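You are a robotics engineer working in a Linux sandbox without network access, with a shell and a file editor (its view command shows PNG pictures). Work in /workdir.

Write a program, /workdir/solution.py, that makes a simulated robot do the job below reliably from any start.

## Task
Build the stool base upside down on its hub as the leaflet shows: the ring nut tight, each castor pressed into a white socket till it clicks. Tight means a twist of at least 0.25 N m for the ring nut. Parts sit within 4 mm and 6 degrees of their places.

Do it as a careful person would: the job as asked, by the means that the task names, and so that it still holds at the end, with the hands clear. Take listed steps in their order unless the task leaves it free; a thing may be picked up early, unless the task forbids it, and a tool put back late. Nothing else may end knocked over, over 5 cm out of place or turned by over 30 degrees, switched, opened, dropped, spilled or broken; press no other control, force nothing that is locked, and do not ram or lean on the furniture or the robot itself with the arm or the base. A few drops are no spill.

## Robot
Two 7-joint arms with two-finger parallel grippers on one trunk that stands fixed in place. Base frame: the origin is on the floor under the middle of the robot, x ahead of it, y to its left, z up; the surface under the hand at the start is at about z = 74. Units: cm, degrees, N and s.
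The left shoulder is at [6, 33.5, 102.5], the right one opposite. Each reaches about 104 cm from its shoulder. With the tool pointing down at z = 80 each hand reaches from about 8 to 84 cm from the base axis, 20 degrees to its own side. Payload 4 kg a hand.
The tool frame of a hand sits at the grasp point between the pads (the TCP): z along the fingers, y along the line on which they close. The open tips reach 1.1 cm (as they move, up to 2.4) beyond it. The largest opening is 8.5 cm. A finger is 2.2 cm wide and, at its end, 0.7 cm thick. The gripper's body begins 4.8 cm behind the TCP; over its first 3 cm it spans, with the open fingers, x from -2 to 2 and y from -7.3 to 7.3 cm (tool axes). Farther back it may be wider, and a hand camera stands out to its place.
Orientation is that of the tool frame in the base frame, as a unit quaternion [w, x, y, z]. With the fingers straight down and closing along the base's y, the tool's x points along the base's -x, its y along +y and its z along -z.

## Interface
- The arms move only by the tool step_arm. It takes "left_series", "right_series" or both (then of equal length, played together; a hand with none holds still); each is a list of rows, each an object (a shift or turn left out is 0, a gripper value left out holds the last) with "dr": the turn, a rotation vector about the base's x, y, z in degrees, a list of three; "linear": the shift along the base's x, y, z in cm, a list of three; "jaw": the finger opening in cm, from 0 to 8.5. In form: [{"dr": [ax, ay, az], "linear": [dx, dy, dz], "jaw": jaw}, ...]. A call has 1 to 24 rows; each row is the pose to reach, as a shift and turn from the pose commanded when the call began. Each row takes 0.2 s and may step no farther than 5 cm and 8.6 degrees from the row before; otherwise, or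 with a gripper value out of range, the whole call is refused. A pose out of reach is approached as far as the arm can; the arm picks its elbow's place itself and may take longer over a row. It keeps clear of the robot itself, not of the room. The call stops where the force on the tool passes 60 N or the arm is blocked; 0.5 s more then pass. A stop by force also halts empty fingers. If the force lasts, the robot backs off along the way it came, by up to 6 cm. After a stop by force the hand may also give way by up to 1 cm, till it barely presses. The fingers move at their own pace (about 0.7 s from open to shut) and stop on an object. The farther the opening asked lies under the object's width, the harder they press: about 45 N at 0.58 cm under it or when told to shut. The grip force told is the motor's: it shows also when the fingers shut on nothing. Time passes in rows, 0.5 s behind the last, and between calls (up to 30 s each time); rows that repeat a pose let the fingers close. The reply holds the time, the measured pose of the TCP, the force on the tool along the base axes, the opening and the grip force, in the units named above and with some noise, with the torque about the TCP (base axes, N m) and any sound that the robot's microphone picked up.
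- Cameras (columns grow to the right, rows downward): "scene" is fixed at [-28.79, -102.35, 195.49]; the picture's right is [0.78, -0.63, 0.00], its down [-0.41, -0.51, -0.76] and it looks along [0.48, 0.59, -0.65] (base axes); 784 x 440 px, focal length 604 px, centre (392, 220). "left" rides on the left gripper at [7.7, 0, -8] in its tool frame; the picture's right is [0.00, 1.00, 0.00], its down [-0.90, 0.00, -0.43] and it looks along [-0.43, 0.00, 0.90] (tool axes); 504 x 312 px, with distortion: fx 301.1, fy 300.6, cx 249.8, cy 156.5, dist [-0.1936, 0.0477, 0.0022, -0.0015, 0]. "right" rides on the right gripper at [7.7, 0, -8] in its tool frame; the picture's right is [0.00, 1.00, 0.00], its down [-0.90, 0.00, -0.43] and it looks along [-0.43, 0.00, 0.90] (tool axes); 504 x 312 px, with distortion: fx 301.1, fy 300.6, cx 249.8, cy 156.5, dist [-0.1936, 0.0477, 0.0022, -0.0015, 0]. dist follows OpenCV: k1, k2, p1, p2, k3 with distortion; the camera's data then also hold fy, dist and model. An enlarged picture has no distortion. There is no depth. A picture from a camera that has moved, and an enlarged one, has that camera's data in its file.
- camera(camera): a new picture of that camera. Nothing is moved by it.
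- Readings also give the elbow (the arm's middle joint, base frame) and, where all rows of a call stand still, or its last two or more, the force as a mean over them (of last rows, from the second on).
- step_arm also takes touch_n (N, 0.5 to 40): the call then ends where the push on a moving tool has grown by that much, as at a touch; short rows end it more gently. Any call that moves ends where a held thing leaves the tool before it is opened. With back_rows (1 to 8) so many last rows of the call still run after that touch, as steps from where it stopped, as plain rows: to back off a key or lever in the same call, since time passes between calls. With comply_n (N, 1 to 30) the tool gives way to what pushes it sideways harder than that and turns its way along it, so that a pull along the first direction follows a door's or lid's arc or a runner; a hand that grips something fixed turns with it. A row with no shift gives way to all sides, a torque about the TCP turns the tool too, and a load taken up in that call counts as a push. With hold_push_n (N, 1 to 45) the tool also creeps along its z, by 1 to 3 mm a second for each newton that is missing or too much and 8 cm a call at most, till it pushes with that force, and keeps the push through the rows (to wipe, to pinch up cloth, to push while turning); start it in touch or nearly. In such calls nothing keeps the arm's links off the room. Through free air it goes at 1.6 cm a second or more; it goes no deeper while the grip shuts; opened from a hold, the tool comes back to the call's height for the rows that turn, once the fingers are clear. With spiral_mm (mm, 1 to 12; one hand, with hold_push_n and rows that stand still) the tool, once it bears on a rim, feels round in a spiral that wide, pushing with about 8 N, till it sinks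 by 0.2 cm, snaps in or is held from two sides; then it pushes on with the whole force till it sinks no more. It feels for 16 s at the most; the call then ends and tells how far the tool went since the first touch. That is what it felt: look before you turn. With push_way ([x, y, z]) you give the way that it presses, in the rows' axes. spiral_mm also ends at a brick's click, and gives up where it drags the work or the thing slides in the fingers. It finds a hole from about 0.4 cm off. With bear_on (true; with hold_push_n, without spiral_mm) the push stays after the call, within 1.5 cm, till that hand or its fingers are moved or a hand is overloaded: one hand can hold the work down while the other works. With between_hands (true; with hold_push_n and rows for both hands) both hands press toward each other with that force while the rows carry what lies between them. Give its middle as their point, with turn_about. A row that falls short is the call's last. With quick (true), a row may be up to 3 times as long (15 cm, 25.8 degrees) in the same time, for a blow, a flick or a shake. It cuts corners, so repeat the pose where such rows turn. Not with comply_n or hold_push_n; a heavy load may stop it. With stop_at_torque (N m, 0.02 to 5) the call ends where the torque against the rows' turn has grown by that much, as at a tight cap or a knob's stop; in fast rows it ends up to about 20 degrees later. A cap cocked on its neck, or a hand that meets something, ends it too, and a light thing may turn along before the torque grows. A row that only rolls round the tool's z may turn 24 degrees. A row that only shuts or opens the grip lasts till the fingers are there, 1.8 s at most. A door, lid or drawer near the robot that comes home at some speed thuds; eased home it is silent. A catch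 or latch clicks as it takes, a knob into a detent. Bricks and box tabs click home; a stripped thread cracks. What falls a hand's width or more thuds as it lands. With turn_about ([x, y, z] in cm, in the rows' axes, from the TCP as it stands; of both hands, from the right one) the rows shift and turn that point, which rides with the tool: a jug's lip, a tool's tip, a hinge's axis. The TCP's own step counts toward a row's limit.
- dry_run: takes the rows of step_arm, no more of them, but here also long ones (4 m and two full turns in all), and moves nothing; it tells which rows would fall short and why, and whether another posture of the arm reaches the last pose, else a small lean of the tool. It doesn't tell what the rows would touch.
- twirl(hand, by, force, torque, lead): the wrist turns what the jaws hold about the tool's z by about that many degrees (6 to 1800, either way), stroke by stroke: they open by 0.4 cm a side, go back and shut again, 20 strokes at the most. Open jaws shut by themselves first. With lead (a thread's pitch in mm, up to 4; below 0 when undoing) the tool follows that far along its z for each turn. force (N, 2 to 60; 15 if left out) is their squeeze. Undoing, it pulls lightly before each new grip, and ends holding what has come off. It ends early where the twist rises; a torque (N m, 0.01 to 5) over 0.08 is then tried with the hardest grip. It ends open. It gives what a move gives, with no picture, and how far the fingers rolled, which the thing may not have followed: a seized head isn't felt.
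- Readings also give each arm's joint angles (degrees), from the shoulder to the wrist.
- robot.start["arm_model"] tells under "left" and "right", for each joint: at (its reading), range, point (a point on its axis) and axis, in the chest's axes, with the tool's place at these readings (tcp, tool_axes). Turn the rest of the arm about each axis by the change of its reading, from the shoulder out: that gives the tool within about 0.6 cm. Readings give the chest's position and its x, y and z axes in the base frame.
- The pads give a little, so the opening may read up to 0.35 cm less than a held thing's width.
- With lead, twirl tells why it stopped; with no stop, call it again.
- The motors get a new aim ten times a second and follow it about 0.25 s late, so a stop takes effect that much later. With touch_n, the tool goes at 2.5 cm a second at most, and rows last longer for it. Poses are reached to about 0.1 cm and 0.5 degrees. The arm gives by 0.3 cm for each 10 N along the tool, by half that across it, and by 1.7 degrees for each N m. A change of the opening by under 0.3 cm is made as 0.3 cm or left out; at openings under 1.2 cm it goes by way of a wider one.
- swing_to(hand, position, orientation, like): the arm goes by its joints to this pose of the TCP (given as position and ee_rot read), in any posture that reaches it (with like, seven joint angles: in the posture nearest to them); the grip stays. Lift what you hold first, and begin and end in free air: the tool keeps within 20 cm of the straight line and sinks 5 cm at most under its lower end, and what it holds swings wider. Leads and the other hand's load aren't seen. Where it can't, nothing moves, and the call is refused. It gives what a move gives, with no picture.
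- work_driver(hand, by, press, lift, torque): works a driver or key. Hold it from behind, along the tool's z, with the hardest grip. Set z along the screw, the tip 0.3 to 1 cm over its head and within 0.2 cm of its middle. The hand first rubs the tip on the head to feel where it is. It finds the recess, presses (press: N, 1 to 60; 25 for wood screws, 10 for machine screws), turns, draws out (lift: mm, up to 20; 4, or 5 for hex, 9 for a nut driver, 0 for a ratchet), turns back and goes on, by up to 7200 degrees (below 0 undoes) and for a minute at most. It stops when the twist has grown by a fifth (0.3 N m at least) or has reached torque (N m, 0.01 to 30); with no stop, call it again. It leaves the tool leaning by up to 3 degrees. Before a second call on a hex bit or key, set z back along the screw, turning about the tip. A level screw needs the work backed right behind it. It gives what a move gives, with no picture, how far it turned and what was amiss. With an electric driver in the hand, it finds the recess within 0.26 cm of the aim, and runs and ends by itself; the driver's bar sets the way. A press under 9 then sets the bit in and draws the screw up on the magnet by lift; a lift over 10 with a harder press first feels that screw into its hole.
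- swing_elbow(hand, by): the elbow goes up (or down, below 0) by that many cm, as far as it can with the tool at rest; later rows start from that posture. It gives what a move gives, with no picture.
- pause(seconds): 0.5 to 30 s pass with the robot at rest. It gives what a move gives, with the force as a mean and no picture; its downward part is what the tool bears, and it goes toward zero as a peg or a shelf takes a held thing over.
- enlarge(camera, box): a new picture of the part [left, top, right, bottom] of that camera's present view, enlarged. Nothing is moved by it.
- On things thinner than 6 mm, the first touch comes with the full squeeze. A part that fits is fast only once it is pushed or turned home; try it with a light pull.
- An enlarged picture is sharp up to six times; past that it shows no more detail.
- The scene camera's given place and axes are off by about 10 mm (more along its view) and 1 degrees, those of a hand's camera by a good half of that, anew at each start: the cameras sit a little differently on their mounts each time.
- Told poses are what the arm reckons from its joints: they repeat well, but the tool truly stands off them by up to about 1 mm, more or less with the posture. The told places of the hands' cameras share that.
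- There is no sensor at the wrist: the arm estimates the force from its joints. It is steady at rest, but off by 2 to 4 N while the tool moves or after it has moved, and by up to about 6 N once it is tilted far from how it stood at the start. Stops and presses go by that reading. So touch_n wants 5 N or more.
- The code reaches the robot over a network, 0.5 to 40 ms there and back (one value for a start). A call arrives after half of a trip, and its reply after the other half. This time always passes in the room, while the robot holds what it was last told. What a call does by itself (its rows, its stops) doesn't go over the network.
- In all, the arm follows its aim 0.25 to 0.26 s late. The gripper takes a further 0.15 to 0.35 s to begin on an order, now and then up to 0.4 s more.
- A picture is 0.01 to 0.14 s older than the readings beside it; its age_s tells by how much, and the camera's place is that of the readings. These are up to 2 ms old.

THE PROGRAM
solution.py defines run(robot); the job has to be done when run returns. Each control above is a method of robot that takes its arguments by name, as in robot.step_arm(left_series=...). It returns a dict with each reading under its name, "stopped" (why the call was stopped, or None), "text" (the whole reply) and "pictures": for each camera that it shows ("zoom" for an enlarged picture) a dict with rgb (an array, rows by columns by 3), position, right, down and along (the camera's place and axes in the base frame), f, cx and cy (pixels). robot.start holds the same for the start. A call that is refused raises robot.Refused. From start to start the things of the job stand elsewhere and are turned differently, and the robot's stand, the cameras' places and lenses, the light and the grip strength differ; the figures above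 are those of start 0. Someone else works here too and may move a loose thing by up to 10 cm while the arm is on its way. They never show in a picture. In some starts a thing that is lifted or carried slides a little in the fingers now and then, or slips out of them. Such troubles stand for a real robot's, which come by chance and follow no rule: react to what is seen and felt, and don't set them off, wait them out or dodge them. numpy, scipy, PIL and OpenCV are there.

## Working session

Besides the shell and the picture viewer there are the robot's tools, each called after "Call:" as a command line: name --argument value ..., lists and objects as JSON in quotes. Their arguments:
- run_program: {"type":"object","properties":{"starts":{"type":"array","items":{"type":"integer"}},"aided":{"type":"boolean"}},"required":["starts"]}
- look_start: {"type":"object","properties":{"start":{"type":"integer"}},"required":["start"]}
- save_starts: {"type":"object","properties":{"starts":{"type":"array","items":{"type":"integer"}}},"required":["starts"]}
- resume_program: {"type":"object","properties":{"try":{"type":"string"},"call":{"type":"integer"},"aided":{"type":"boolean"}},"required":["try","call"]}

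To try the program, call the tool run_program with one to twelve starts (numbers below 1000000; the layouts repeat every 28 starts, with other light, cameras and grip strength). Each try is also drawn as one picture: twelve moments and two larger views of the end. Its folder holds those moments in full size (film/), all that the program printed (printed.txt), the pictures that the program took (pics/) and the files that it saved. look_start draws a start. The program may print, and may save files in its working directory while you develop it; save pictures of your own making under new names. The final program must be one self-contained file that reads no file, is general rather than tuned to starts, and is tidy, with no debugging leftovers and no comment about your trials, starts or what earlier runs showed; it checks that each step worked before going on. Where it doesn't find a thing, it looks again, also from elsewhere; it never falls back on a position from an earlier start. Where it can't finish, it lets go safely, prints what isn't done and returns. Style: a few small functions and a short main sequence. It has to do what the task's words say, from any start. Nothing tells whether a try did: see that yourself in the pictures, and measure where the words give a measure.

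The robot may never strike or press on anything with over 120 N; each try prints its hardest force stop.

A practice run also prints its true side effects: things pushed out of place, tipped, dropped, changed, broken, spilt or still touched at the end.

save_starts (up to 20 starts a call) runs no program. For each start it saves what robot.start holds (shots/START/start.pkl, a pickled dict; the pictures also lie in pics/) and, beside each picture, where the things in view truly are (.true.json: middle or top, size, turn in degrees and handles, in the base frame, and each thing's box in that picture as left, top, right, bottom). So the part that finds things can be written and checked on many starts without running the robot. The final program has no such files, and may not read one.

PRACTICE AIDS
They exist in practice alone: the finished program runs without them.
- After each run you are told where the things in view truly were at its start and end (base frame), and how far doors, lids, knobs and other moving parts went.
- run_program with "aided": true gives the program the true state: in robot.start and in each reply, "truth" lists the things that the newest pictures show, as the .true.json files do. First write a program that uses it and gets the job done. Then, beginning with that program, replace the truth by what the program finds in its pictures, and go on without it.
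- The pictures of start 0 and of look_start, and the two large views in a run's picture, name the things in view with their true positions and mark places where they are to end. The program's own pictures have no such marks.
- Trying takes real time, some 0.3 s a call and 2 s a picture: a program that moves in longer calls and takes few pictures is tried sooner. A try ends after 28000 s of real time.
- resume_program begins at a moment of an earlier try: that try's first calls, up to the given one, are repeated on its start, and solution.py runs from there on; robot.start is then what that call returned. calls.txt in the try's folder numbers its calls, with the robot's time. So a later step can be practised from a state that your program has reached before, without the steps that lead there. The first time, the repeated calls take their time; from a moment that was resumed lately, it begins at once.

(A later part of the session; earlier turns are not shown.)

```bash
cd /workdir; cat src/60_bench.py
```

```text
# ---------------------------------------------------------------- the bench and what lies on it

class Part:
    def __init__(self, kind, shape, T):
        self.kind, self.shape, self.pose = kind, shape, T
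        self.in_hand, self.handled, self.fitted = None, False, False

    @property
    def middle(self):
        return put(self.pose, self.shape.middle)

    def sits_at(self, T, within=0.4):
        return norm((self.pose - T)[:3, 3]) < within and angle(self.pose[:3, 2], T[:3, 2]) < 5


Plan = namedtuple("Plan", "cost hand part grip goal")
APART = pose(-10 * Z)           # where a hand stands off a part that is passed on
MEETINGS = (pose(lattice((52, -10, 96), (64, 20, 96), 10))[:, None] @ spin(Z, [0, -20, 20])).reshape(-1, 4, 4)
HINDRANCE, TIGHT = 25, 0.08     # the cost of moving a part out of the way; the least room for the fingers


class Bench:
    def __init__(self, robot):
        self.hands = [Hand(robot, "left"), Hand(robot, "right")]
        self.parts, self.fixed, self.bounds = [], [], []
        self.hub = self.hub_part = None
        self.ghosts = []        # parts that weren't what or where they seemed
        self.setbacks = 0       # how often the present step has failed; with each the choice of grips varies more

    def other(self, hand):
        return self.hands[hand is self.hands[0]]

    def loose(self, *kinds):
        return [part for part in self.parts if part.kind in (kinds or KINDS) and not part.fitted and part.in_hand is None]

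    def fitted(self, kind):
        return [part for part in self.parts if part.kind is kind and part.fitted]

    def forget(self, part):
        self.parts.remove(part)
        self.ghosts.append(part)

    def vacancies(self, kind):
        """The empty seats of a kind, as (the part that bears it, the pose on that), the farthest first."""
        bases = self.fitted(kind.base) if kind.base else [self.hub_part]
        return [(base, seat) for base in sorted(bases, key=lambda base: -base.middle[0]) for seat in kind.seats
                if all(norm((part.pose - base.pose @ seat)[:3, 3]) > 2 for part in self.fitted(kind))]

    def things(self, *but):
        """All that stands or lies on the bench, as (shape, pose)."""
        things = self.fixed + [(part.shape, part.pose) for part in self.parts if part.in_hand is None]
        return [(shape, T) for shape, T in things if all(T is not part.pose for part in but)]

    def obstacles(self, hand, *but):
        return self.things(*but) + self.bounds + [(ELBOW_ROOM, self.other(hand).post)]

    def park(self, hand):
        if norm(hand.pose - hand.post) > 1:
            hand.travel(hand.post, self.things() + self.bounds)
        if not hand.held:
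            hand.jaw(8.5)

    def go(self, hand, T, sink=0.0):
        """Send the other hand to its post, and this one to a pose."""
        self.park(self.other(hand))
        hand.travel(T, self.obstacles(hand), sink)

    def face(self, hand, point, distance, heading, slant):
        """Turn an empty hand's camera on a point; a heading above 0 looks outward on the hand's own side."""
        self.go(hand, hand.viewpoint(point, distance, heading * hand.side, slant, self.obstacles(hand)))
        hand.jaw(8.5)
        return hand

    # ------------------------------------------------------------ looking

    def find_hub(self):
        for hand, x, y in ((0, 64, 3), (1, 64, -8), (0, 62, 20), (1, 62, -22)):
            view = self.face(self.hands[hand], np.array([x, y, SURFACE]), 44, 180, 5).look()
            T, support = hub_near(view, (45, -35, SURFACE - TABLE - 0.9), (90, 35, SURFACE - TABLE + 1), np.arange(-36, 36, 8))
            if support > 0.55:
                return self.set_hub(pose(T[:3, 3], turn_between(pose(), T) * Z))
        raise Trouble("the hub wasn't found")

    def set_hub(self, hub):
        self.hub, self.hub_part = hub, Part(None, HUB, hub)
        self.fixed = [(shape, hub @ T) for shape, T in JIG] + [(HUB, hub)]
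        self.bounds = [(shape, hub @ T) for shape, T in SURROUNDINGS]

    def calibrate(self):
        """Calibrate both cameras on the hub, and choose the posts from which they watch it."""
        at, sightings = self.hub[:3, 3], []
        for hand, (heading, slant) in product(self.hands, ((-200, 8), (-100, 22), (-25, 42))):
            view = self.face(hand, at, 28, heading, slant).look()
            T, support = hub_near(view, at - 1.8, at + 1.9, turn_between(pose(), self.hub)[2:])
            sightings += [(view, T)] * (support > 0.55)
        if any(sum(view.hand is hand for view, _ in sightings) < 2 for hand in self.hands):
            raise Trouble("the hub wasn't seen well enough")
        self.set_hub(calibrate(self.hub, sightings))
        for hand in self.hands:
            hand.post = hand.viewpoint(at + 2 * Z, 57, -72 * hand.side, 56, self.bounds)

    def survey(self):
        """Find the hub and the parts."""
        self.find_hub()
        self.calibrate()
        at = self.hub[:3, 3]
        views = [self.face(hand, at + (x, y * hand.side, -3), 42, heading, slant).look() for hand in self.hands[::-1]
                 for x, y, heading, slant in ((-5, 32, -25, 30), (-2, 36, 70, 30), (-1, 42, 180, 5), (-1, 17, 180, 5))]
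        for kind in KINDS:
            self.spot(kind, views, at + (-25, -62, 0), at + (24, 55, TABLE + kind.rise))
        for hand in self.hands[::-1]:
            self.park(hand)
        for hand in self.hands:
            view = hand.look(at, 7)
            hand.drift = aligned(view, HUB, self.hub, self.things(self.hub_part), 0.3).told @ inv(view.told)

    def spot(self, kind, views, low, high):
        """Add the missing parts of a kind that the views show in a region; doubtful finds give way to clearer ones."""
        missing, things, finds = kind.count - sum(part.kind is kind for part in self.parts), self.things(), []
        for T, support in islice(search(kind, views, low, high, things, self.hub), 2 * missing + 8 if missing else 0):
            part = Part(kind, kind.shape, tidied(kind, T))
            support -= kind.least + 0.05 * sum(ghost.kind is kind and norm(ghost.middle - part.middle) < 2 for ghost in self.ghosts)
            if support > 0:
                finds.append((support, part))
                things.append((kind.shape, T))
            if sum(support > 0.07 for support, _ in finds) == missing:
                break
        self.parts += [part for _, part in sorted(finds, key=lambda find: -find[0])[:missing]]

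    def look_round(self, point):
        """Look afresh at what lies round a point; parts that have found their seats by themselves count as fitted."""
        spot = np.r_[point[:2], self.hub[2, 3] + BOARD]
        hand = self.hands[int(spot[1] < self.hub[1, 3] / 2)]
        views = [self.face(hand, spot, 38, heading, slant).look() for heading, slant in ((-30, 30), (60, 30), (180, 5))]
        for part in [part for part in self.loose() if norm(part.middle - spot) < 15]:
            if not self.inspect(part, views, 0.45):
                self.forget(part)
            elif part.kind is CASTOR:
                part.pose = with_stem(part.pose, views, self.things(part))
        for kind in KINDS:
            self.spot(kind, views, spot - (19, 19, 0), spot + (19, 19, 7.5))
        for part in self.loose(LEG, PLATE, SOCKET):
            part.fitted = any(part.sits_at(base.pose @ seat, 0.6) for base, seat in self.vacancies(part.kind))

    def uncover(self, kind):
        """Move aside the castors that may hide a part of a kind, first those whose stems are propped up; yields where they lay."""
        covers = [part for part in self.loose(CASTOR) if not part.handled and kind.shape.radius < part.shape.radius]
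        for part in sorted(covers, key=lambda part: -clearance(put(part.pose, STEM_LINE), self.things(part)).min()):
            place = part.middle
            for _ in range(3):
                if part in self.loose() and not part.handled:
                    self.set_aside(part)
            yield place

    def look_for(self, kind, near):
        """Look round a place, farther and farther from it, and at last under other parts, till a further part of a kind is found."""
        spots = put(self.hub, lattice((-12, -48, BOARD), (12, 48, BOARD), 24))
        count = sum(part.kind is kind for part in self.parts)
        for spot in chain([near], spots[np.argsort(norm(spots - near, axis=1))], self.uncover(kind)):
            self.look_round(spot)
            if sum(part.kind is kind for part in self.parts) > count:
                return
        raise Trouble(f"a {kind.name} is missing")

    def sight(self, hand, point, radius):
        """Close views of a point from the working hand, and from the other one at its post."""
        near, far = hand.look(point, radius), self.other(hand).look(point, radius)
        far.screens += [*near.screens, (WRIST, hand.pose)]
        far.told = far.hand.drift @ far.told
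        return [near, far]

    def inspect(self, part, views, least):
        """Bring a part's pose up to date; tells whether the views show it there."""
        starts = tidied(part.kind, part.pose) @ spin(Z, [0, -15, 15, 30] if part.kind is NUT else [0])
        T, support = best(track(part.shape, start, views, self.things(part), part.kind.trust) for start in starts)
        if support > least:
            part.pose = T
        return support > least

    def register(self, base, views, part, T):
        """The views aligned on the base for a part at the pose T; the base's pose, unless it is the hub, is brought up to date."""
        things = self.things(base, part) + [(part.shape, T)]
        if base is not self.hub_part:
            seen, support = track(base.shape, base.pose, views, things, (0.3, 0.3, 0.12, 0.1, 0.1, 0.1))
            base.pose = seen if support > 0.4 else base.pose
        return [aligned(view, base.shape, base.pose, things, 0.15) for view in views]

    def in_fingers(self, hand, views):
        """Bring up to date how the held part, which may slide or turn, sits between the pads; tells whether the views show it."""
        part, things, trust = hand.held, self.things(), np.array([0.35, 0.15, 0.35, 1.5, 5, 1.5])
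        T, pads = hand.pose @ part.in_hand, put(hand.pose, (tip_reach(hand.gap) - 0.6) * Z)
        fits = [track(part.shape, T, views, things, trust, hand.pose)]
        if fits[0][1] < 0.65:
            fits += [track(part.shape, turned_about(T, pads, turn * hand.pose[:3, 1]), views, things, trust * (2, 1, 2, 1, 1, 1), hand.pose)
                     for turn in (-40, -25, -12, 0, 12, 25, 40)]
        T, support = best(fits)
        if support > 0.48:
            part.in_hand = inv(hand.pose) @ (with_stem(T, views, things) if part.kind is CASTOR else T)
        return support > 0.48

    # ------------------------------------------------------------ planning

    def in_the_way(self, points, margin, *but):
        return [part for part in self.loose() if part not in but and clearance(points, [(part.shape, part.pose)], margin + 0.1).min() < margin]

    def covers(self, part, T):
        """The loose parts that lie over a part at a pose."""
        return self.in_the_way(put(raised(T, np.arange(1, 5)), part.shape.skin), 0, part)

    def blockers(self, part, goal):
        return self.in_the_way(put(goal, part.shape.skin), 1, part)

    def hindrances(self, plan):
        """The loose parts that have to go before a plan can be carried out."""
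        _, hand, part, grip, goal = plan
        points = np.vstack([hand.sweep(part.pose @ grip.pose, grip), hand.sweep(goal @ grip.held, grip)])
        return self.covers(part, part.pose) + self.blockers(part, goal) + self.in_the_way(points, TIGHT, part)

    def crowding(self, hand, part, T, grip):
        """The cost of the lack of room for a grip on a part, with the tool at a pose."""
        points, hindrances = hand.sweep(T, grip), []
        room = clearance(points, self.obstacles(hand, part), 1.5).min()
        if room < TIGHT and (hindrances := self.in_the_way(points, TIGHT, part)):
            room = clearance(points, self.obstacles(hand, part, *hindrances), 1.5).min()
        return 0.6 / room - 0.4 + HINDRANCE * len(hindrances) if room >= TIGHT else np.inf

    def screening(self, hand, part, T, grip):
        """The cost of the tip of an upright castor's stem being hidden from the other hand's camera."""
        if part.kind is not CASTOR or T[2, 2] < 0.98:
            return 0
        eye = put(inv(T) @ self.other(hand).post, LENS[:3, 3])
        screens = ((WHEELS, pose()), (fingers(round(grip.width, 1)), inv(grip.held)), (WRIST, inv(grip.held)))
        return 8 * np.any([shape.hides(put(back, STEM_LINE[:4]), put(back, eye), 0.2) for shape, back in screens], axis=0).mean()

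    def picks(self, part, start, firm=True):
        """The ways (cost, hand, grip) to take hold of a part that lies at a pose."""
        grips = [grip for grip in part.kind.grips if grip.firm >= firm]
        poses, covered, found = start @ np.array([grip.pose for grip in grips]), HINDRANCE * len(self.covers(part, start)), []
        for hand in self.hands:
            costs = hand.effort(poses) + 8 * poses[:, 2, 1] ** 2 + [grip.cost for grip in grips]
            costs, easy = costs + random.uniform(0, 1.5 * self.setbacks, len(grips)), 0
            for i in np.argsort(costs)[:250]:
                if costs[i] < np.inf and easy < 70 and (crowding := self.crowding(hand, part, poses[i], grips[i])) < np.inf:
                    found.append((costs[i] + crowding + covered, hand, grips[i]))
                    easy += crowding < HINDRANCE
        return found

    def plans(self, part, picks, goals, goal_costs=0):
        """Yields for each goal that a part can be brought to the easiest way to do so, the easiest goal first."""
        queue, met = [], set()
        for hand in self.hands:
            if own := [k for k, pick in enumerate(picks) if pick[1] is hand]:
                costs = hand.effort(goals @ np.array([picks[k][2].held for k in own])[:, None]) + goal_costs
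                queue += [(picks[own[k]][0] + costs[k, g], own[k], g, False) for k, g in zip(*np.nonzero(costs < np.inf))]
        queue = sorted(queue)[:1500]
        while queue:
            cost, k, g, checked = heappop(queue)
            _, hand, grip = picks[k]
            if g not in met and not checked:
                cost += self.crowding(hand, part, goals[g] @ grip.held, grip) + self.screening(hand, part, goals[g], grip)
                heappush(queue, (cost, k, g, True))
            elif g not in met and cost < np.inf:
                met.add(g)
                yield Plan(cost, hand, part, grip, goals[g])

    def plan(self, part, start, goals):
        costs = [HINDRANCE * len(self.blockers(part, goal)) for goal in goals]
        return next(self.plans(part, self.picks(part, start), goals, costs), None)

    def handiest(self, hand, goals, goal_costs=0):
        """The goal that the held part is most easily brought to as it is held, if any."""
        part, held = hand.held, inv(hand.held.in_hand)
        grip = Grip(held, held, hand.gap, hand.gap + PLAY, 0, True)
        plans = self.plans(part, [(0, hand, grip)], goals, goal_costs)
        return next((plan.goal for plan in plans if self.crowding(hand, part, plan.goal @ held, grip) < HINDRANCE), None)

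    def free_places(self, part, in_hand, apart=10, margin=1.5):
        """Poses, with their costs, in which a part can be put down on the board clear of all else and of the stool.

        At worst it is let go just as it hangs from an upright hand, as low as that can go."""
        anyhow = resting(part.shape, [pose(turn=turn_between(pose(), DOWN @ in_hand))], 30)
        anyhow = raised(anyhow, max(0.3 + tip_reach(1) - (anyhow[0] @ inv(in_hand))[2, 3], 0))
        stands, stand_costs = np.vstack([part.kind.stands, anyhow]), np.r_[part.kind.stand_costs, np.full(len(anyhow), 60)]
        taken = self.things(part)[1:] + self.bounds + [(LEG.shape, seat) for seat in self.hub @ SEATS]
        spots, chosen, poses, costs = put(self.hub, lattice((-15, -39, BOARD), (12, 40, BOARD), 3)), [], [], []
        far = norm(spots - put(self.hub, (-14, 0, 0)), axis=1) + 6 * (9 - clearance(spots, taken, 9))
        for spot in spots[np.argsort(far)]:
            if len(chosen) * apart < 50 and all(norm(spot - other) > apart for other in chosen):
                points = put(pose(spot) @ stands, part.shape.skin[::3])
                inside = (abs(put(inv(self.hub), points)[..., :2] - (1.3, 0)) < (20, 44)).all((1, 2))
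                if (free := inside & (clearance(points, taken).min(1) > margin)).any():
                    chosen.append(spot)
                    poses.extend(pose(spot) @ stands[free])
                    costs.extend(stand_costs[free])
        return np.reshape(poses, (-1, 4, 4)), np.array(costs)

    def place_for(self, hand):
        """A pose in which to put the held part down, with as much room as can be had."""
        for apart, margin in ((10, 1.5), (0.2, 0.8), (0.2, -1)):
            if (goal := self.handiest(hand, *self.free_places(hand.held, hand.held.in_hand, apart, margin))) is not None:
                return goal
        raise Trouble(f"there is no place for the {hand.held.kind.name}")

    def meeting(self, hand, part, grip, second):
        """The cost, and the part's pose in the air, for passing it from a hand with one grip to the other with a second."""
        a, b, other = grip.held[:3, 2], second.held[:3, 2], self.other(hand)
        giver = [(fingers(round(grip.opening, 1)), grip.held), (WRIST, grip.held)]
        taker = put(second.held @ pose(np.outer([0, -4, -8], Z)), hand_points(second.opening + 2))
        if not 70 < angle(a, b) < 110 or clearance(taker, giver).min() < 1.5:
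            return np.inf, None
        across, up = hand.side * unit(b - a), -unit(a + b)
        poses = MEETINGS @ inv(frame(part.shape.middle, [np.cross(across, up), across, up]))
        costs = sum(hand.effort(poses @ grip.held @ off) + other.effort(poses @ second.held @ off) for off in (pose(), APART))
        return costs.min() + second.cost, poses[costs.argmin()]

    def relay(self, parts, goals):
        """For an overturned leg, which no hand can right by itself: the plans of the hand that lifts it and of the one that takes it."""
        for leg in [part for part in parts if part.kind is LEG and part.pose[2, 2] < 0.6]:
            for cost, hand, grip in sorted(self.picks(leg, leg.pose, False), key=lambda pick: pick[0])[:30]:
                seconds = [(self.meeting(hand, leg, grip, second)[0], self.other(hand), second) for second in LEG.grips if second.firm and second.cost < 3]
                plan = next(self.plans(leg, seconds, goals), None)
                if plan and cost + plan.cost < HINDRANCE:
                    return Plan(cost, hand, leg, grip, self.meeting(hand, leg, grip, plan.grip)[1]), plan

    # ------------------------------------------------------------ handling

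    def take(self, hand, part, grip):
        """Shut the fingers on a part, and make sure that it comes up with them."""
        T = part.pose @ grip.pose
        hand.jaw(grip.opening)
        hand.reach(raised(T, 3.5), 0.15)
        hand.move(T, 0.5, touch_n=12)
        if norm((hand.pose - T)[:3, 3]) > 0.4:
            raise Trouble(f"the fingers met something over the {part.kind.name}")
        hand.jaw(0)
        for height in (0, 2):
            hand.reach(raised(T, height), 1, pace=0.7)
            if abs(hand.gap - grip.width) > (0.35 if grip.firm and grip.opening < grip.width + PLAY + 0.1 else 0.9):
                if hand.gap < 1:
                    self.forget(part)
                hand.move(T, 0.3, touch_n=10)
                hand.jaw(grip.opening)
                raise Trouble(f"the {part.kind.name} wasn't caught")
        hand.held, hand.clicked, part.in_hand = part, False, inv(grip.held)
        hand.reach(raised(T, HOVER), pace=1)

    def keep_off_edge(self, hand):
        """Near the table's edge, raise a load on a slant toward the middle of the board, as far as there is room."""
        for inward in np.arange(min(self.hub[0, 3] - 6 - hand.pose[0, 3], 15), 2, -4):
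            T = hand.above(pose(inward * X) @ hand.pose)
            path = pose(np.linspace(0 * X, (T - hand.pose)[:3, 3], 12)) @ hand.pose
            if hand.posture(T[None])[1] > 5 and clearance(put(path, hand.points()), self.obstacles(hand)).min() > 1.5:
                if stopped := hand.move(T):
                    raise Trouble(f"the {hand.name} hand was stopped: {stopped}")
                return

    def grab(self, plan):
        """Pick a part up as planned, unless a close look shows that it lies otherwise."""
        _, hand, part, grip, _ = plan
        expected = part.pose
        self.go(hand, raised(part.pose @ grip.pose, HOVER), HOVER)
        hand.jaw(8.5)
        views = self.sight(hand, part.middle, part.shape.radius + 1)
        if not self.inspect(part, views[:1], 0.53):
            self.forget(part)
            self.look_for(part.kind, part.middle)
            return False
        if part.kind is CASTOR:
            part.pose = with_stem(part.pose, views, self.things(part))
        T = part.pose @ grip.pose
        room, slack = clearance(hand.sweep(T, grip), self.things(part)).min(), hand.posture(raised(T[None], HOVER), HOVER)[1]
        if norm(turn_between(expected, part.pose)) > 12 or room < 0 or slack < 0:
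            return False
        self.take(hand, part, grip)
        self.keep_off_edge(hand)
        return True

    def let_go(self, hand):
        part, hand.held = hand.held, None
        part.pose, part.in_hand, part.handled = hand.pose @ part.in_hand, None, True
        hand.jaw(hand.gap + PLAY)

    def put_down(self, hand, goal):
        """Lay the held part down at a goal or, if it proves to sit otherwise in the fingers, at any free place."""
        part, expected = hand.held, hand.held.in_hand
        self.go(hand, raised(goal @ inv(expected), 4), 4)
        self.in_fingers(hand, self.sight(hand, put(hand.pose @ expected, part.shape.middle), part.shape.radius + 1.5))
        if norm(turn_between(expected, part.in_hand)) > 12:
            goal = self.place_for(hand)
            self.go(hand, raised(goal @ inv(part.in_hand), 4), 4)
        hand.move(raised(goal @ inv(part.in_hand), -0.1), 0.3, touch_n=10)
        self.let_go(hand)
        hand.reach(raised(hand.pose, HOVER))

    def pass_on(self, giver, taker):
        """Pick a part up and pass it from one hand to the other as their plans say, unless it proves to lie otherwise."""
        (_, hand, part, grip, T), (_, other, _, second, _) = giver, taker
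        if not self.grab(giver):
            return False
        self.go(hand, T @ grip.held @ APART)
        other.travel(T @ second.held @ APART, self.things() + self.bounds + [(part.shape, hand.pose @ part.in_hand), (WRIST, hand.pose)])
        hand.reach(T @ grip.held, pace=2)
        try:
            if not self.in_fingers(hand, self.sight(hand, put(T, part.shape.middle), part.shape.radius + 2)):
                raise Trouble(f"the {part.kind.name} can't be made out in the fingers")
            T = hand.pose @ part.in_hand @ second.held
            other.jaw(second.opening + 2)
            other.reach(T @ pose(-5 * Z), pace=2)
            other.reach(T, 0.2, pace=0.5, touch_n=12)
            other.jaw(0)
            if abs(other.gap - second.width) > 0.6:
                other.jaw(second.opening)
                raise Trouble(f"the {part.kind.name} wasn't passed on")
            self.let_go(hand)
            other.held, other.clicked, part.in_hand = part, False, inv(second.held)
        finally:
            for each in sorted(self.hands, key=lambda each: each.held is part):
                each.reach(each.pose @ APART, pace=2)
        return True

    def set_aside(self, part, goals=None, depth=2):
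        """Move a part, or what hinders that, to a free place, if it may be to one from which it is easily brought to a goal."""
        def total(plan):
            onward = goals is not None and self.plan(part, plan.goal, goals)
            return plan.cost + (onward.cost if onward else 50)
        if not (picks := self.picks(part, part.pose, False)):
            return False
        places, costs = self.free_places(part, inv(min(picks, key=lambda pick: pick[0])[2].held))
        if relay := self.relay([part], places[costs == 0]):
            if self.pass_on(*relay):
                self.put_down(relay[1].hand, relay[1].goal)
            return True
        plans = islice(self.plans(part, picks, places, costs), 1 if goals is None else 24)
        if not (plan := min(plans, key=total, default=None)):
            return False
        if hindrances := self.hindrances(plan):
            return depth > 0 and any(self.set_aside(other, None, depth - 1) for other in hindrances)
        if self.grab(plan):
            self.put_down(plan.hand, plan.goal)
        return True

    def fetch(self, kind, goals):
        """Take up a part of a kind in a grip that suits one of the goals, first moving it or other parts as needed."""
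        for _ in range(10):
            if not self.loose(kind):
                self.look_for(kind, self.hub[:3, 3])
            parts = self.loose(kind)
            if relay := self.relay(parts, goals):
                if self.pass_on(*relay):
                    return relay[1]
                continue
            plan = min(filter(None, (self.plan(part, part.pose, goals) for part in parts)), key=lambda plan: plan.cost, default=None)
            hindrances = self.hindrances(plan) if plan else []
            if plan and not hindrances:
                if self.grab(plan):
                    return plan
            elif not any(self.set_aside(part, goals if part in parts else None) for part in hindrances + parts):
                for part in parts:
                    self.forget(part)
                break
        raise Trouble(f"no {kind.name} could be picked up")

    def line_up(self, hand, base, seats, height):
        """Bring the held part to a height over one of its seats in the base's frame, going by both cameras; gives that seat."""
        part, seat = hand.held, None
        for _ in range(7):
            if fresh := seat is None:
                if (goal := self.handiest(hand, base.pose @ seats)) is None:
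                    raise Trouble(f"the {part.kind.name} can't be brought to its place as it is held")
                seat = inv(base.pose) @ goal
                self.go(hand, raised(base.pose @ seat @ inv(part.in_hand), height + 2.5), height + 2.5)
            expected, goal = hand.pose @ part.in_hand, base.pose @ seat
            views = self.sight(hand, (expected + goal)[:3, 3] / 2, min(part.shape.radius, 4.5) + 2 + 1.5 * fresh)
            if not self.in_fingers(hand, self.register(base, views, part, expected)):
                raise Trouble(f"the {part.kind.name} can't be made out in the fingers")
            T = hand.pose @ part.in_hand
            if norm(turn_between(expected, T)) > 12:
                seat = None
                continue
            if part.kind is not LEG:
                seat = seat @ spin(Z, turn_between(pose(), inv(goal) @ T)[2])
            goal = base.pose @ seat
            hand.reach(raised(goal @ inv(part.in_hand), height), 0.15)
            if not fresh and norm((T - goal)[:2, 3]) + norm(turn_between(T, goal)) / 10 < 0.3:
                return seat
        raise Trouble(f"the {part.kind.name} couldn't be lined up")

    def release(self, hand):
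        """Lift a hand off its work and put down what it still holds; gives the part that it has lost, if any."""
        hand.call("pause", seconds=1)
        if lost := hand.gap < 1 and hand.held:
            self.let_go(hand)
            self.parts.remove(lost)
        if hand.pose[2, 3] < TRAVEL_HEIGHT - 2:
            hand.move(raised(hand.pose, HOVER), 0.5, touch_n=20)
        if hand.held:
            self.put_down(hand, self.place_for(hand))
        return lost

    def recover(self):
        """After a trouble: empty the hands, and look afresh where they were at work and for what they have lost."""
        for hand in self.hands:
            place, at_work = hand.pose[:3, 3], hand.held or hand.pose[2, 3] < TRAVEL_HEIGHT
            if lost := self.release(hand):
                self.look_for(lost.kind, place)
            elif at_work:
                self.look_round(place)
```

```bash
cd /workdir; cat src/45_find.py src/70_job.py
```

```text
def about(point, turns):
    return pose(point) @ turns @ pose(-np.asarray(point))


def clearance(points, things, limit=3.0):
    """The distance, up to a limit, from each point to the nearest of the things (shape, pose)."""
    flat = points.reshape(-1, 3)
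    gaps, low, high = np.full(len(flat), float(limit)), flat.min(0), flat.max(0)
    for shape, T in things:
        middle = put(T, shape.middle)
        if norm(middle - np.clip(middle, low, high)) < shape.radius + limit:
            local = put(inv(T), flat)
            near = np.flatnonzero(((local > shape.low - limit) & (local < shape.high + limit)).all(1))
            gaps[near] = np.minimum(gaps[near], shape.distance(local[near]))
    return gaps.reshape(points.shape[:-1])


def plausible(shape, poses, things):
    """A factor that is 1 for poses that rest on the things, and less for those that reach into them or float."""
    gap = clearance(put(poses, shape.skin[::1 if len(poses) == 1 else 4]), things, 1).min(1)
    gap = np.minimum(gap, clearance(put(poses, shape.corners), things, 1).min(1))
    return np.clip(np.minimum(1.3 + 1.5 * gap, 1.15 - 0.4 * gap), 0.01, 1)


STEM_LINE = np.outer(np.linspace(-1.7, -0.2, 6), Z)
STEM_TURNS = about(WHEEL, spin(X, [0, 180])[:, None] @ spin(Y, np.arange(0, 360, 3)))


def gleam(poses, views):
    """How much of a thin bright streak the views show along the stem of a castor in each pose."""
    total, points = 0, put(poses, STEM_LINE).reshape(-1, 3)
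    for view in views:
        eye = view.camera[:3, 3]
        size = int(0.45 * view.f / norm(eye - points.mean(0)))
        dot = cv2.getStructuringElement(cv2.MORPH_ELLIPSE, (2 * size + 1,) * 2)
        streaks = cv2.morphologyEx(view.image.mean(2), cv2.MORPH_TOPHAT, dot)
        bright, clear = view.sample(cv2.blur(np.minimum(streaks, 40), (size + 1,) * 2), points)
        way = unit(eye - points)[:, None] * np.arange(0.5, 7, 0.3)[:, None]
        local = put(inv(poses[0]), (points[:, None] + way).reshape(-1, 3)).reshape(way.shape) - WHEEL
        hidden = ((np.hypot(local[..., 0], local[..., 2]) < 2.1) & (abs(local[..., 1]) < 2.2)).any(1)
        total = total + ((bright - 3) * (clear & ~hidden)).reshape(len(poses), -1).mean(1)
    return total / len(views)


def stem_guesses(T, views, things, hub):
    """A castor, either way round, turned about its axle till its stem is in a hole of the rails or where the views show it."""
    for poses in T @ STEM_TURNS:
        to_hole = norm(put(poses, -2.1 * Z)[:, None] - put(hub, RAIL_HOLES), axis=-1).min(1)
        gap = clearance(put(poses, STEM_LINE), things, 2).min(1)
        likely = (gleam(poses, views) + 3) * np.interp(gap, (0.05, 0.3, 0.5, 0.8), (0, 1, 1, 0.7))
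        yield poses[to_hole.argmin() if to_hole.min() < 0.55 else likely.argmax()]


def stem_evidence(poses, views, things):
    """For a castor in each pose, how many cm of the outline of its stem the views show, less those they belie."""
    evidence = np.zeros(len(poses))
    for view in views:
        axle = put(poses[0], WHEEL)
        others, step = in_line(view, axle, 5, things) + [(WHEELS, poses[0])], 0.06 * view.f / norm(view.camera[:3, 3] - axle)
        image = cv2.GaussianBlur(view.image, (0, 0), 0.4 * step)
        for i, T in enumerate(poses):
            if len(edges := visible_edges(STEM, T, view, others, 0.15)):
                at, across, _ = view.project(T, edges)
                along = across[:, ::-1] * (1, -1)
                colours = colours_at(image, at[:, None] + step * np.stack([across, -across, along, -along], 1))
                over, by = norm(colours[:, ::2] - colours[:, 1::2], axis=2).T
                evidence[i] += 0.15 * np.sum((over - by) / (over + by + 10) - 0.2)
    return evidence


def with_stem(T, views, things):
    """A castor turned about its axle, or end for end, if close views clearly show its stem elsewhere."""
    poses, views = (T @ STEM_TURNS).reshape(-1, 4, 4), [aligned(view, WHEELS, T, things) for view in views]
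    sunk = np.maximum(0.25 - clearance(put(poses, STEM_LINE), things, 1).min(1), 0)
    evidence = stem_evidence(poses, views, things) - 4 * sunk
    if evidence.max() < evidence[0] + 0.8:
        return T
    return fit(CASTOR.shape, poses[evidence.argmax()], views, things, 0.12, (0.1, 0.1, 0.1, 2, 2, 2))[0]


def tidied(kind, T):
    """A socket that seems to stand nearly upright does so quite; a lying one, being round, is taken to lie on its -y side."""
    if kind is not SOCKET:
        return T
    if abs(T[2, 2]) > 0.9:
        return turned_about(T, put(T, kind.shape.middle), np.degrees(np.cross(T[:3, 2], Z * np.sign(T[2, 2]))))
    return T @ spin(Z, -np.degrees(np.arctan2(T[2, 0], T[2, 1])))


def polish(kind, poses, views, things, hub):
    """The best fit near the given poses, and its support."""
    shape, tolerance = kind.shape, kind.tolerance
    fits = [fit(shape, settle(shape, poses, views, tolerance), views, things, 0.6 * tolerance)]
    if kind is CASTOR and fits[0][1] > 0.35:
        fits = [fit(shape, T, views, things, 0.12, (1, 1, 1, 2, 2, 2)) for T in stem_guesses(fits[0][0], views, things, hub)]
    return best((T, support * plausible(shape, T[None], things)[0]) for T, support in fits)


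def colour_maps(kind, views, hub):
    """For each view that has the board in it: the view, and where it shows the kind's colour as judged against the board's."""
    for view in views:
        board, clear = view.sample(view.image, put(hub, lattice((-18, -43, BOARD), (21, 43, BOARD), 1)))
        if clear.sum() > 40:
            r, g, b = np.moveaxis(2 * np.log((view.image + 1) / np.percentile(board[clear], 60, axis=0)), 2, 0)
            yield view, np.float32(kind.colour((r + g + b) / 3, r - b, r - g))


def coloured(kind, points, maps):
    """Which of the points have the kind's colour close by in most views."""
    votes, voters = np.zeros(len(points)), np.zeros(len(points))
    for view, match in maps:
        size = int(1.3 * kind.shape.radius.clip(0, 3.5) * view.f / norm(view.camera[:3, 3] - points, axis=1).min())
        match, clear = view.sample(cv2.blur(match, (size, size)), points)
        votes, voters = votes + (match > 0.08) * clear, voters + clear
    return votes > 0.6 * voters


def colour_share(kind, T, maps):
    """How much of a part at this pose has the kind's colour in the views."""
    match, clear = np.hstack([view.sample(match, put(T, kind.shape.skin)) for view, match in maps])
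    return match @ clear / (clear.sum() + 1)


def search(kind, views, low, high, things, hub):
    """Yields the fits of a kind in a region, roughly the likeliest first; what the caller adds to the things is left out."""
    shape = kind.shape
    places = lattice((*low[:2], hub[2, 3] + TABLE), high, 1.5 * kind.tolerance)
    middles = places + put(kind.turns[0], shape.middle)
    maps = list(colour_maps(kind, views, hub))
    keep = np.flatnonzero(coloured(kind, middles, maps))
    keep = keep[clearance(middles[keep], things, shape.radius + 1) < shape.radius + 0.5] if len(keep) else keep
    if not len(keep):
        return
    places, middles, evidence = places[keep], middles[keep], scan(shape, kind.turns, places[keep], views, kind.tolerance)
    peaks = evidence.max(1) / (1 + sum(view.sample(view.clear, middles)[1] for view in views))
    while True:
        peaks[clearance(middles, things, 1) < -0.2] = 0
        if peaks.max() <= 0:
            return
        near = np.flatnonzero(norm(places[:, :2] - places[peaks.argmax(), :2], axis=1) < 0.3 * shape.radius + 0.8)
        seeing = [view for view in views if (abs(view.pixels(put(inv(view.camera), middles[peaks.argmax()])) / view.size - 0.5) < 0.5).all()]
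        poses, value = pose(places[near[evidence[near].argmax(0)]]) @ kind.turns, evidence[near].max(0)
        fits = []
        for rest in range(kind.rests.max() + 1):
            left = kind.rests == rest
            for _ in range(2):
                if left.any() and seeing and not any(support > 0.72 for _, support in fits):
                    first = np.flatnonzero(left)[value[left].argmax()]
                    alike = left & (np.einsum("nij,ij->n", poses[:, :3, :3], poses[first, :3, :3]) > 2.5)
                    fits.append(polish(kind, poses[alike], seeing, things, hub))
                    left &= ~alike
        peaks[near] = 0
        known = [put(T, shape.middle) for other, T in things if other is shape]
        fits = [(T, support) for T, support in fits
                if colour_share(kind, T, maps) > 0.15 and all(norm(put(T, shape.middle) - middle) > 1.3 for middle in known)]
        if fits:
            yield best(fits)


def hub_near(view, low, high, yaws):
    """The best fit of the hub in a region."""
    places, turns = lattice(low, high, 0.6), spin(Z, yaws)
    evidence, fits = scan(HUB, turns, places, [view], 0.45), []
    while len(fits) < 4 and evidence.max() > 0:
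        order = np.argsort(-evidence.max(1))[:8]
        poses = pose(places[order]) @ turns[evidence[order].argmax(1)]
        fits.append(fit(HUB, settle(HUB, poses, [view], 0.35), [view]))
        evidence[norm(places - places[order[0]], axis=1) < 4] = 0
    return best(fits + [(None, 0)])


# ---------------------------------------------------------------- the job

YAWS = spin(Z, np.arange(0, 360, 15))
TWIST = 0.5     # N m, for the ring nut


def lower(hand, goal):
    """Lower the held part toward its goal till it bears on something; tells how far over the goal it is then."""
    hand.move(raised(goal @ inv(hand.held.in_hand), -0.25), 0.25, touch_n=10)
    return (hand.pose @ hand.held.in_hand - goal)[2, 3]


def insert(bench, hand, base, seats, height, slack=0.35):
    """Line the held part up and lower it into a seat, feeling round if it bears on the rim; gives that seat."""
    for attempt in range(3):
        seat = bench.line_up(hand, base, seats, height)
        if (left := lower(hand, base.pose @ seat)) > slack and attempt:
            hand.step([{}] * 2, hold_push_n=10, spiral_mm=3, push_way=[0, 0, -1])
            left = lower(hand, base.pose @ seat)
        if left < slack or hand.clicked:
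            return seat
        hand.move(raised(hand.pose, height), 0.5, touch_n=20)
    raise Trouble(f"the {hand.held.kind.name} wouldn't go in")


def press(hand):
    """Press the held part down, harder each time, till it clicks. The aim leans inward, as the arm gives outward."""
    way = 0.15 * unit((hand.shoulder - hand.pose[:3, 3]) * (1, 1, 0)) - Z
    for preload, force in ((0, 25), (0, 40), (1, 40)):
        if preload and not hand.clicked:
            hand.step([{"linear": (preload * way).tolist()}])
        if not hand.clicked:
            hand.step([{"linear": (0.3 * k * way).tolist()} for k in range(1, 25)], touch_n=force)
    if not hand.clicked:
        raise Trouble(f"the {hand.held.kind.name} didn't click")


def back_off(hand):
    hand.reach(raised(hand.pose, HOVER), pace=2)
    hand.jaw(8.5)


def confirm(bench, hand, part, base, seat):
    """Make sure, from other sides too if need be, that a part is seen in its seat."""
    for heading in (None, -40, 150):
        part.pose = base.pose @ seat
        if heading:
            bench.face(hand, part.middle, 28, heading, 25)
        views = bench.register(base, bench.sight(hand, part.middle, part.shape.radius + 3), part, part.pose)
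        if bench.inspect(part, views, 0.48) and part.sits_at(base.pose @ seat):
            return
    raise Trouble(f"the {part.kind.name} doesn't sit in its place")


def leave(bench, hand, base, seat):
    """Let go of a part, lift the hand and make sure that it has stayed in its seat; gives it."""
    part = hand.held
    bench.let_go(hand)
    back_off(hand)
    confirm(bench, hand, part, base, seat)
    return part


def clear_seats(bench):
    """Move aside what lies where the legs are to go."""
    for _ in range(8):
        blockers = bench.in_the_way(put(bench.hub @ SEATS, LEG.shape.skin), 2, *bench.loose(LEG))
        if not any(bench.set_aside(part) for part in blockers):
            return


def fit_leg(bench):
    clear_seats(bench)
    _, hand, _, _, goal = bench.fetch(LEG, np.array([bench.hub @ seat for _, seat in bench.vacancies(LEG)]))
    seat = insert(bench, hand, bench.hub_part, inv(bench.hub) @ goal[None], 4.3)
    leave(bench, hand, bench.hub_part, seat).fitted = True


def lay_plate(bench):
    hand = bench.fetch(PLATE, bench.hub @ YAWS).hand
    leave(bench, hand, bench.hub_part, insert(bench, hand, bench.hub_part, YAWS, 4)).fitted = True


def start_nut(bench):
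    """Lay the ring nut on the thread, unless it is there; gives it."""
    for nut in bench.loose(NUT):
        if norm(nut.middle - put(bench.hub, (NUT_LOOSE + NUT_HOME) / 2 * Z)) < 0.8:
            return nut
    seats = raised(YAWS, NUT_LOOSE + 0.2)
    hand = bench.fetch(NUT, bench.hub @ seats).hand
    return leave(bench, hand, bench.hub_part, raised(insert(bench, hand, bench.hub_part, seats, 2), -0.2))


def screw_nut(bench):
    nut = start_nut(bench)
    grips = tool_pose(put(bench.hub, (NUT_LOOSE + 1.4) * Z), np.arange(0, 360, 30))
    _, hand, T = min(((effort, hand, T) for hand in bench.hands for effort, T in zip(hand.effort(grips), grips)), key=lambda way: way[0])
    bench.go(hand, raised(T, 4), 4)
    hand.jaw(7.6)
    hand.reach(T, 0.15, pace=0.5, touch_n=12)
    if not any("torque" in str(hand.call("twirl", hand=hand.name, by=720, force=15, torque=TWIST, lead=2.5)["stopped"]) for _ in range(4)):
        raise Trouble("the ring nut doesn't get tight")
    back_off(hand)
    confirm(bench, hand, nut, bench.hub_part, NUT.seats[0])
    nut.fitted = True


def fit_socket(bench):
    leg, seat = bench.vacancies(SOCKET)[0]
    seats = raised(seat @ YAWS, 1)          # the fingers let it drop the last bit
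    hand = bench.fetch(SOCKET, leg.pose @ seats).hand
    leave(bench, hand, leg, raised(insert(bench, hand, leg, seats, 1.8, 0.45), -1)).fitted = True


def fit_castor(bench):
    socket, seat = bench.vacancies(CASTOR)[0]
    _, hand, castor, _, _ = bench.fetch(CASTOR, socket.pose @ seat @ YAWS)
    seat = insert(bench, hand, socket, seat @ YAWS, 2.7, 0.8)
    press(hand)
    bench.let_go(hand)
    castor.pose, castor.fitted = socket.pose @ seat, True
    back_off(hand)


def persist(bench, step, kind=None):
    """Do a step, as long as it is still called for; after a trouble, sort things out and try again."""
    for bench.setbacks in range(10):
        try:
            if bench.setbacks:
                bench.recover()
            if kind is None or bench.vacancies(kind):
                step(bench)
            return
        except (Trouble, ValueError) as trouble:
            print(f"{step.__name__}: {trouble}")
    raise Trouble(f"{step.__name__} failed time and again")


STEPS = ((LEG, fit_leg), (PLATE, lay_plate), (NUT, screw_nut), (SOCKET, fit_socket), (CASTOR, fit_castor))


def run(robot):
    bench = Bench(robot)
    try:
        persist(bench, Bench.survey)
        for kind, step in STEPS:
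            while bench.vacancies(kind):
                persist(bench, step, kind)
        print("The stool base is built.")
    except Trouble as trouble:
        left = [f"{count} x {kind.name}" for kind, _ in STEPS if (count := kind.count - len(bench.fitted(kind)))]
        print(f"Gave up, as {trouble}. Not fitted: {', '.join(left)}.")
    for hand in bench.hands:
        with suppress(Trouble):
            bench.release(hand)
        with suppress(Trouble):
            bench.park(hand)
```

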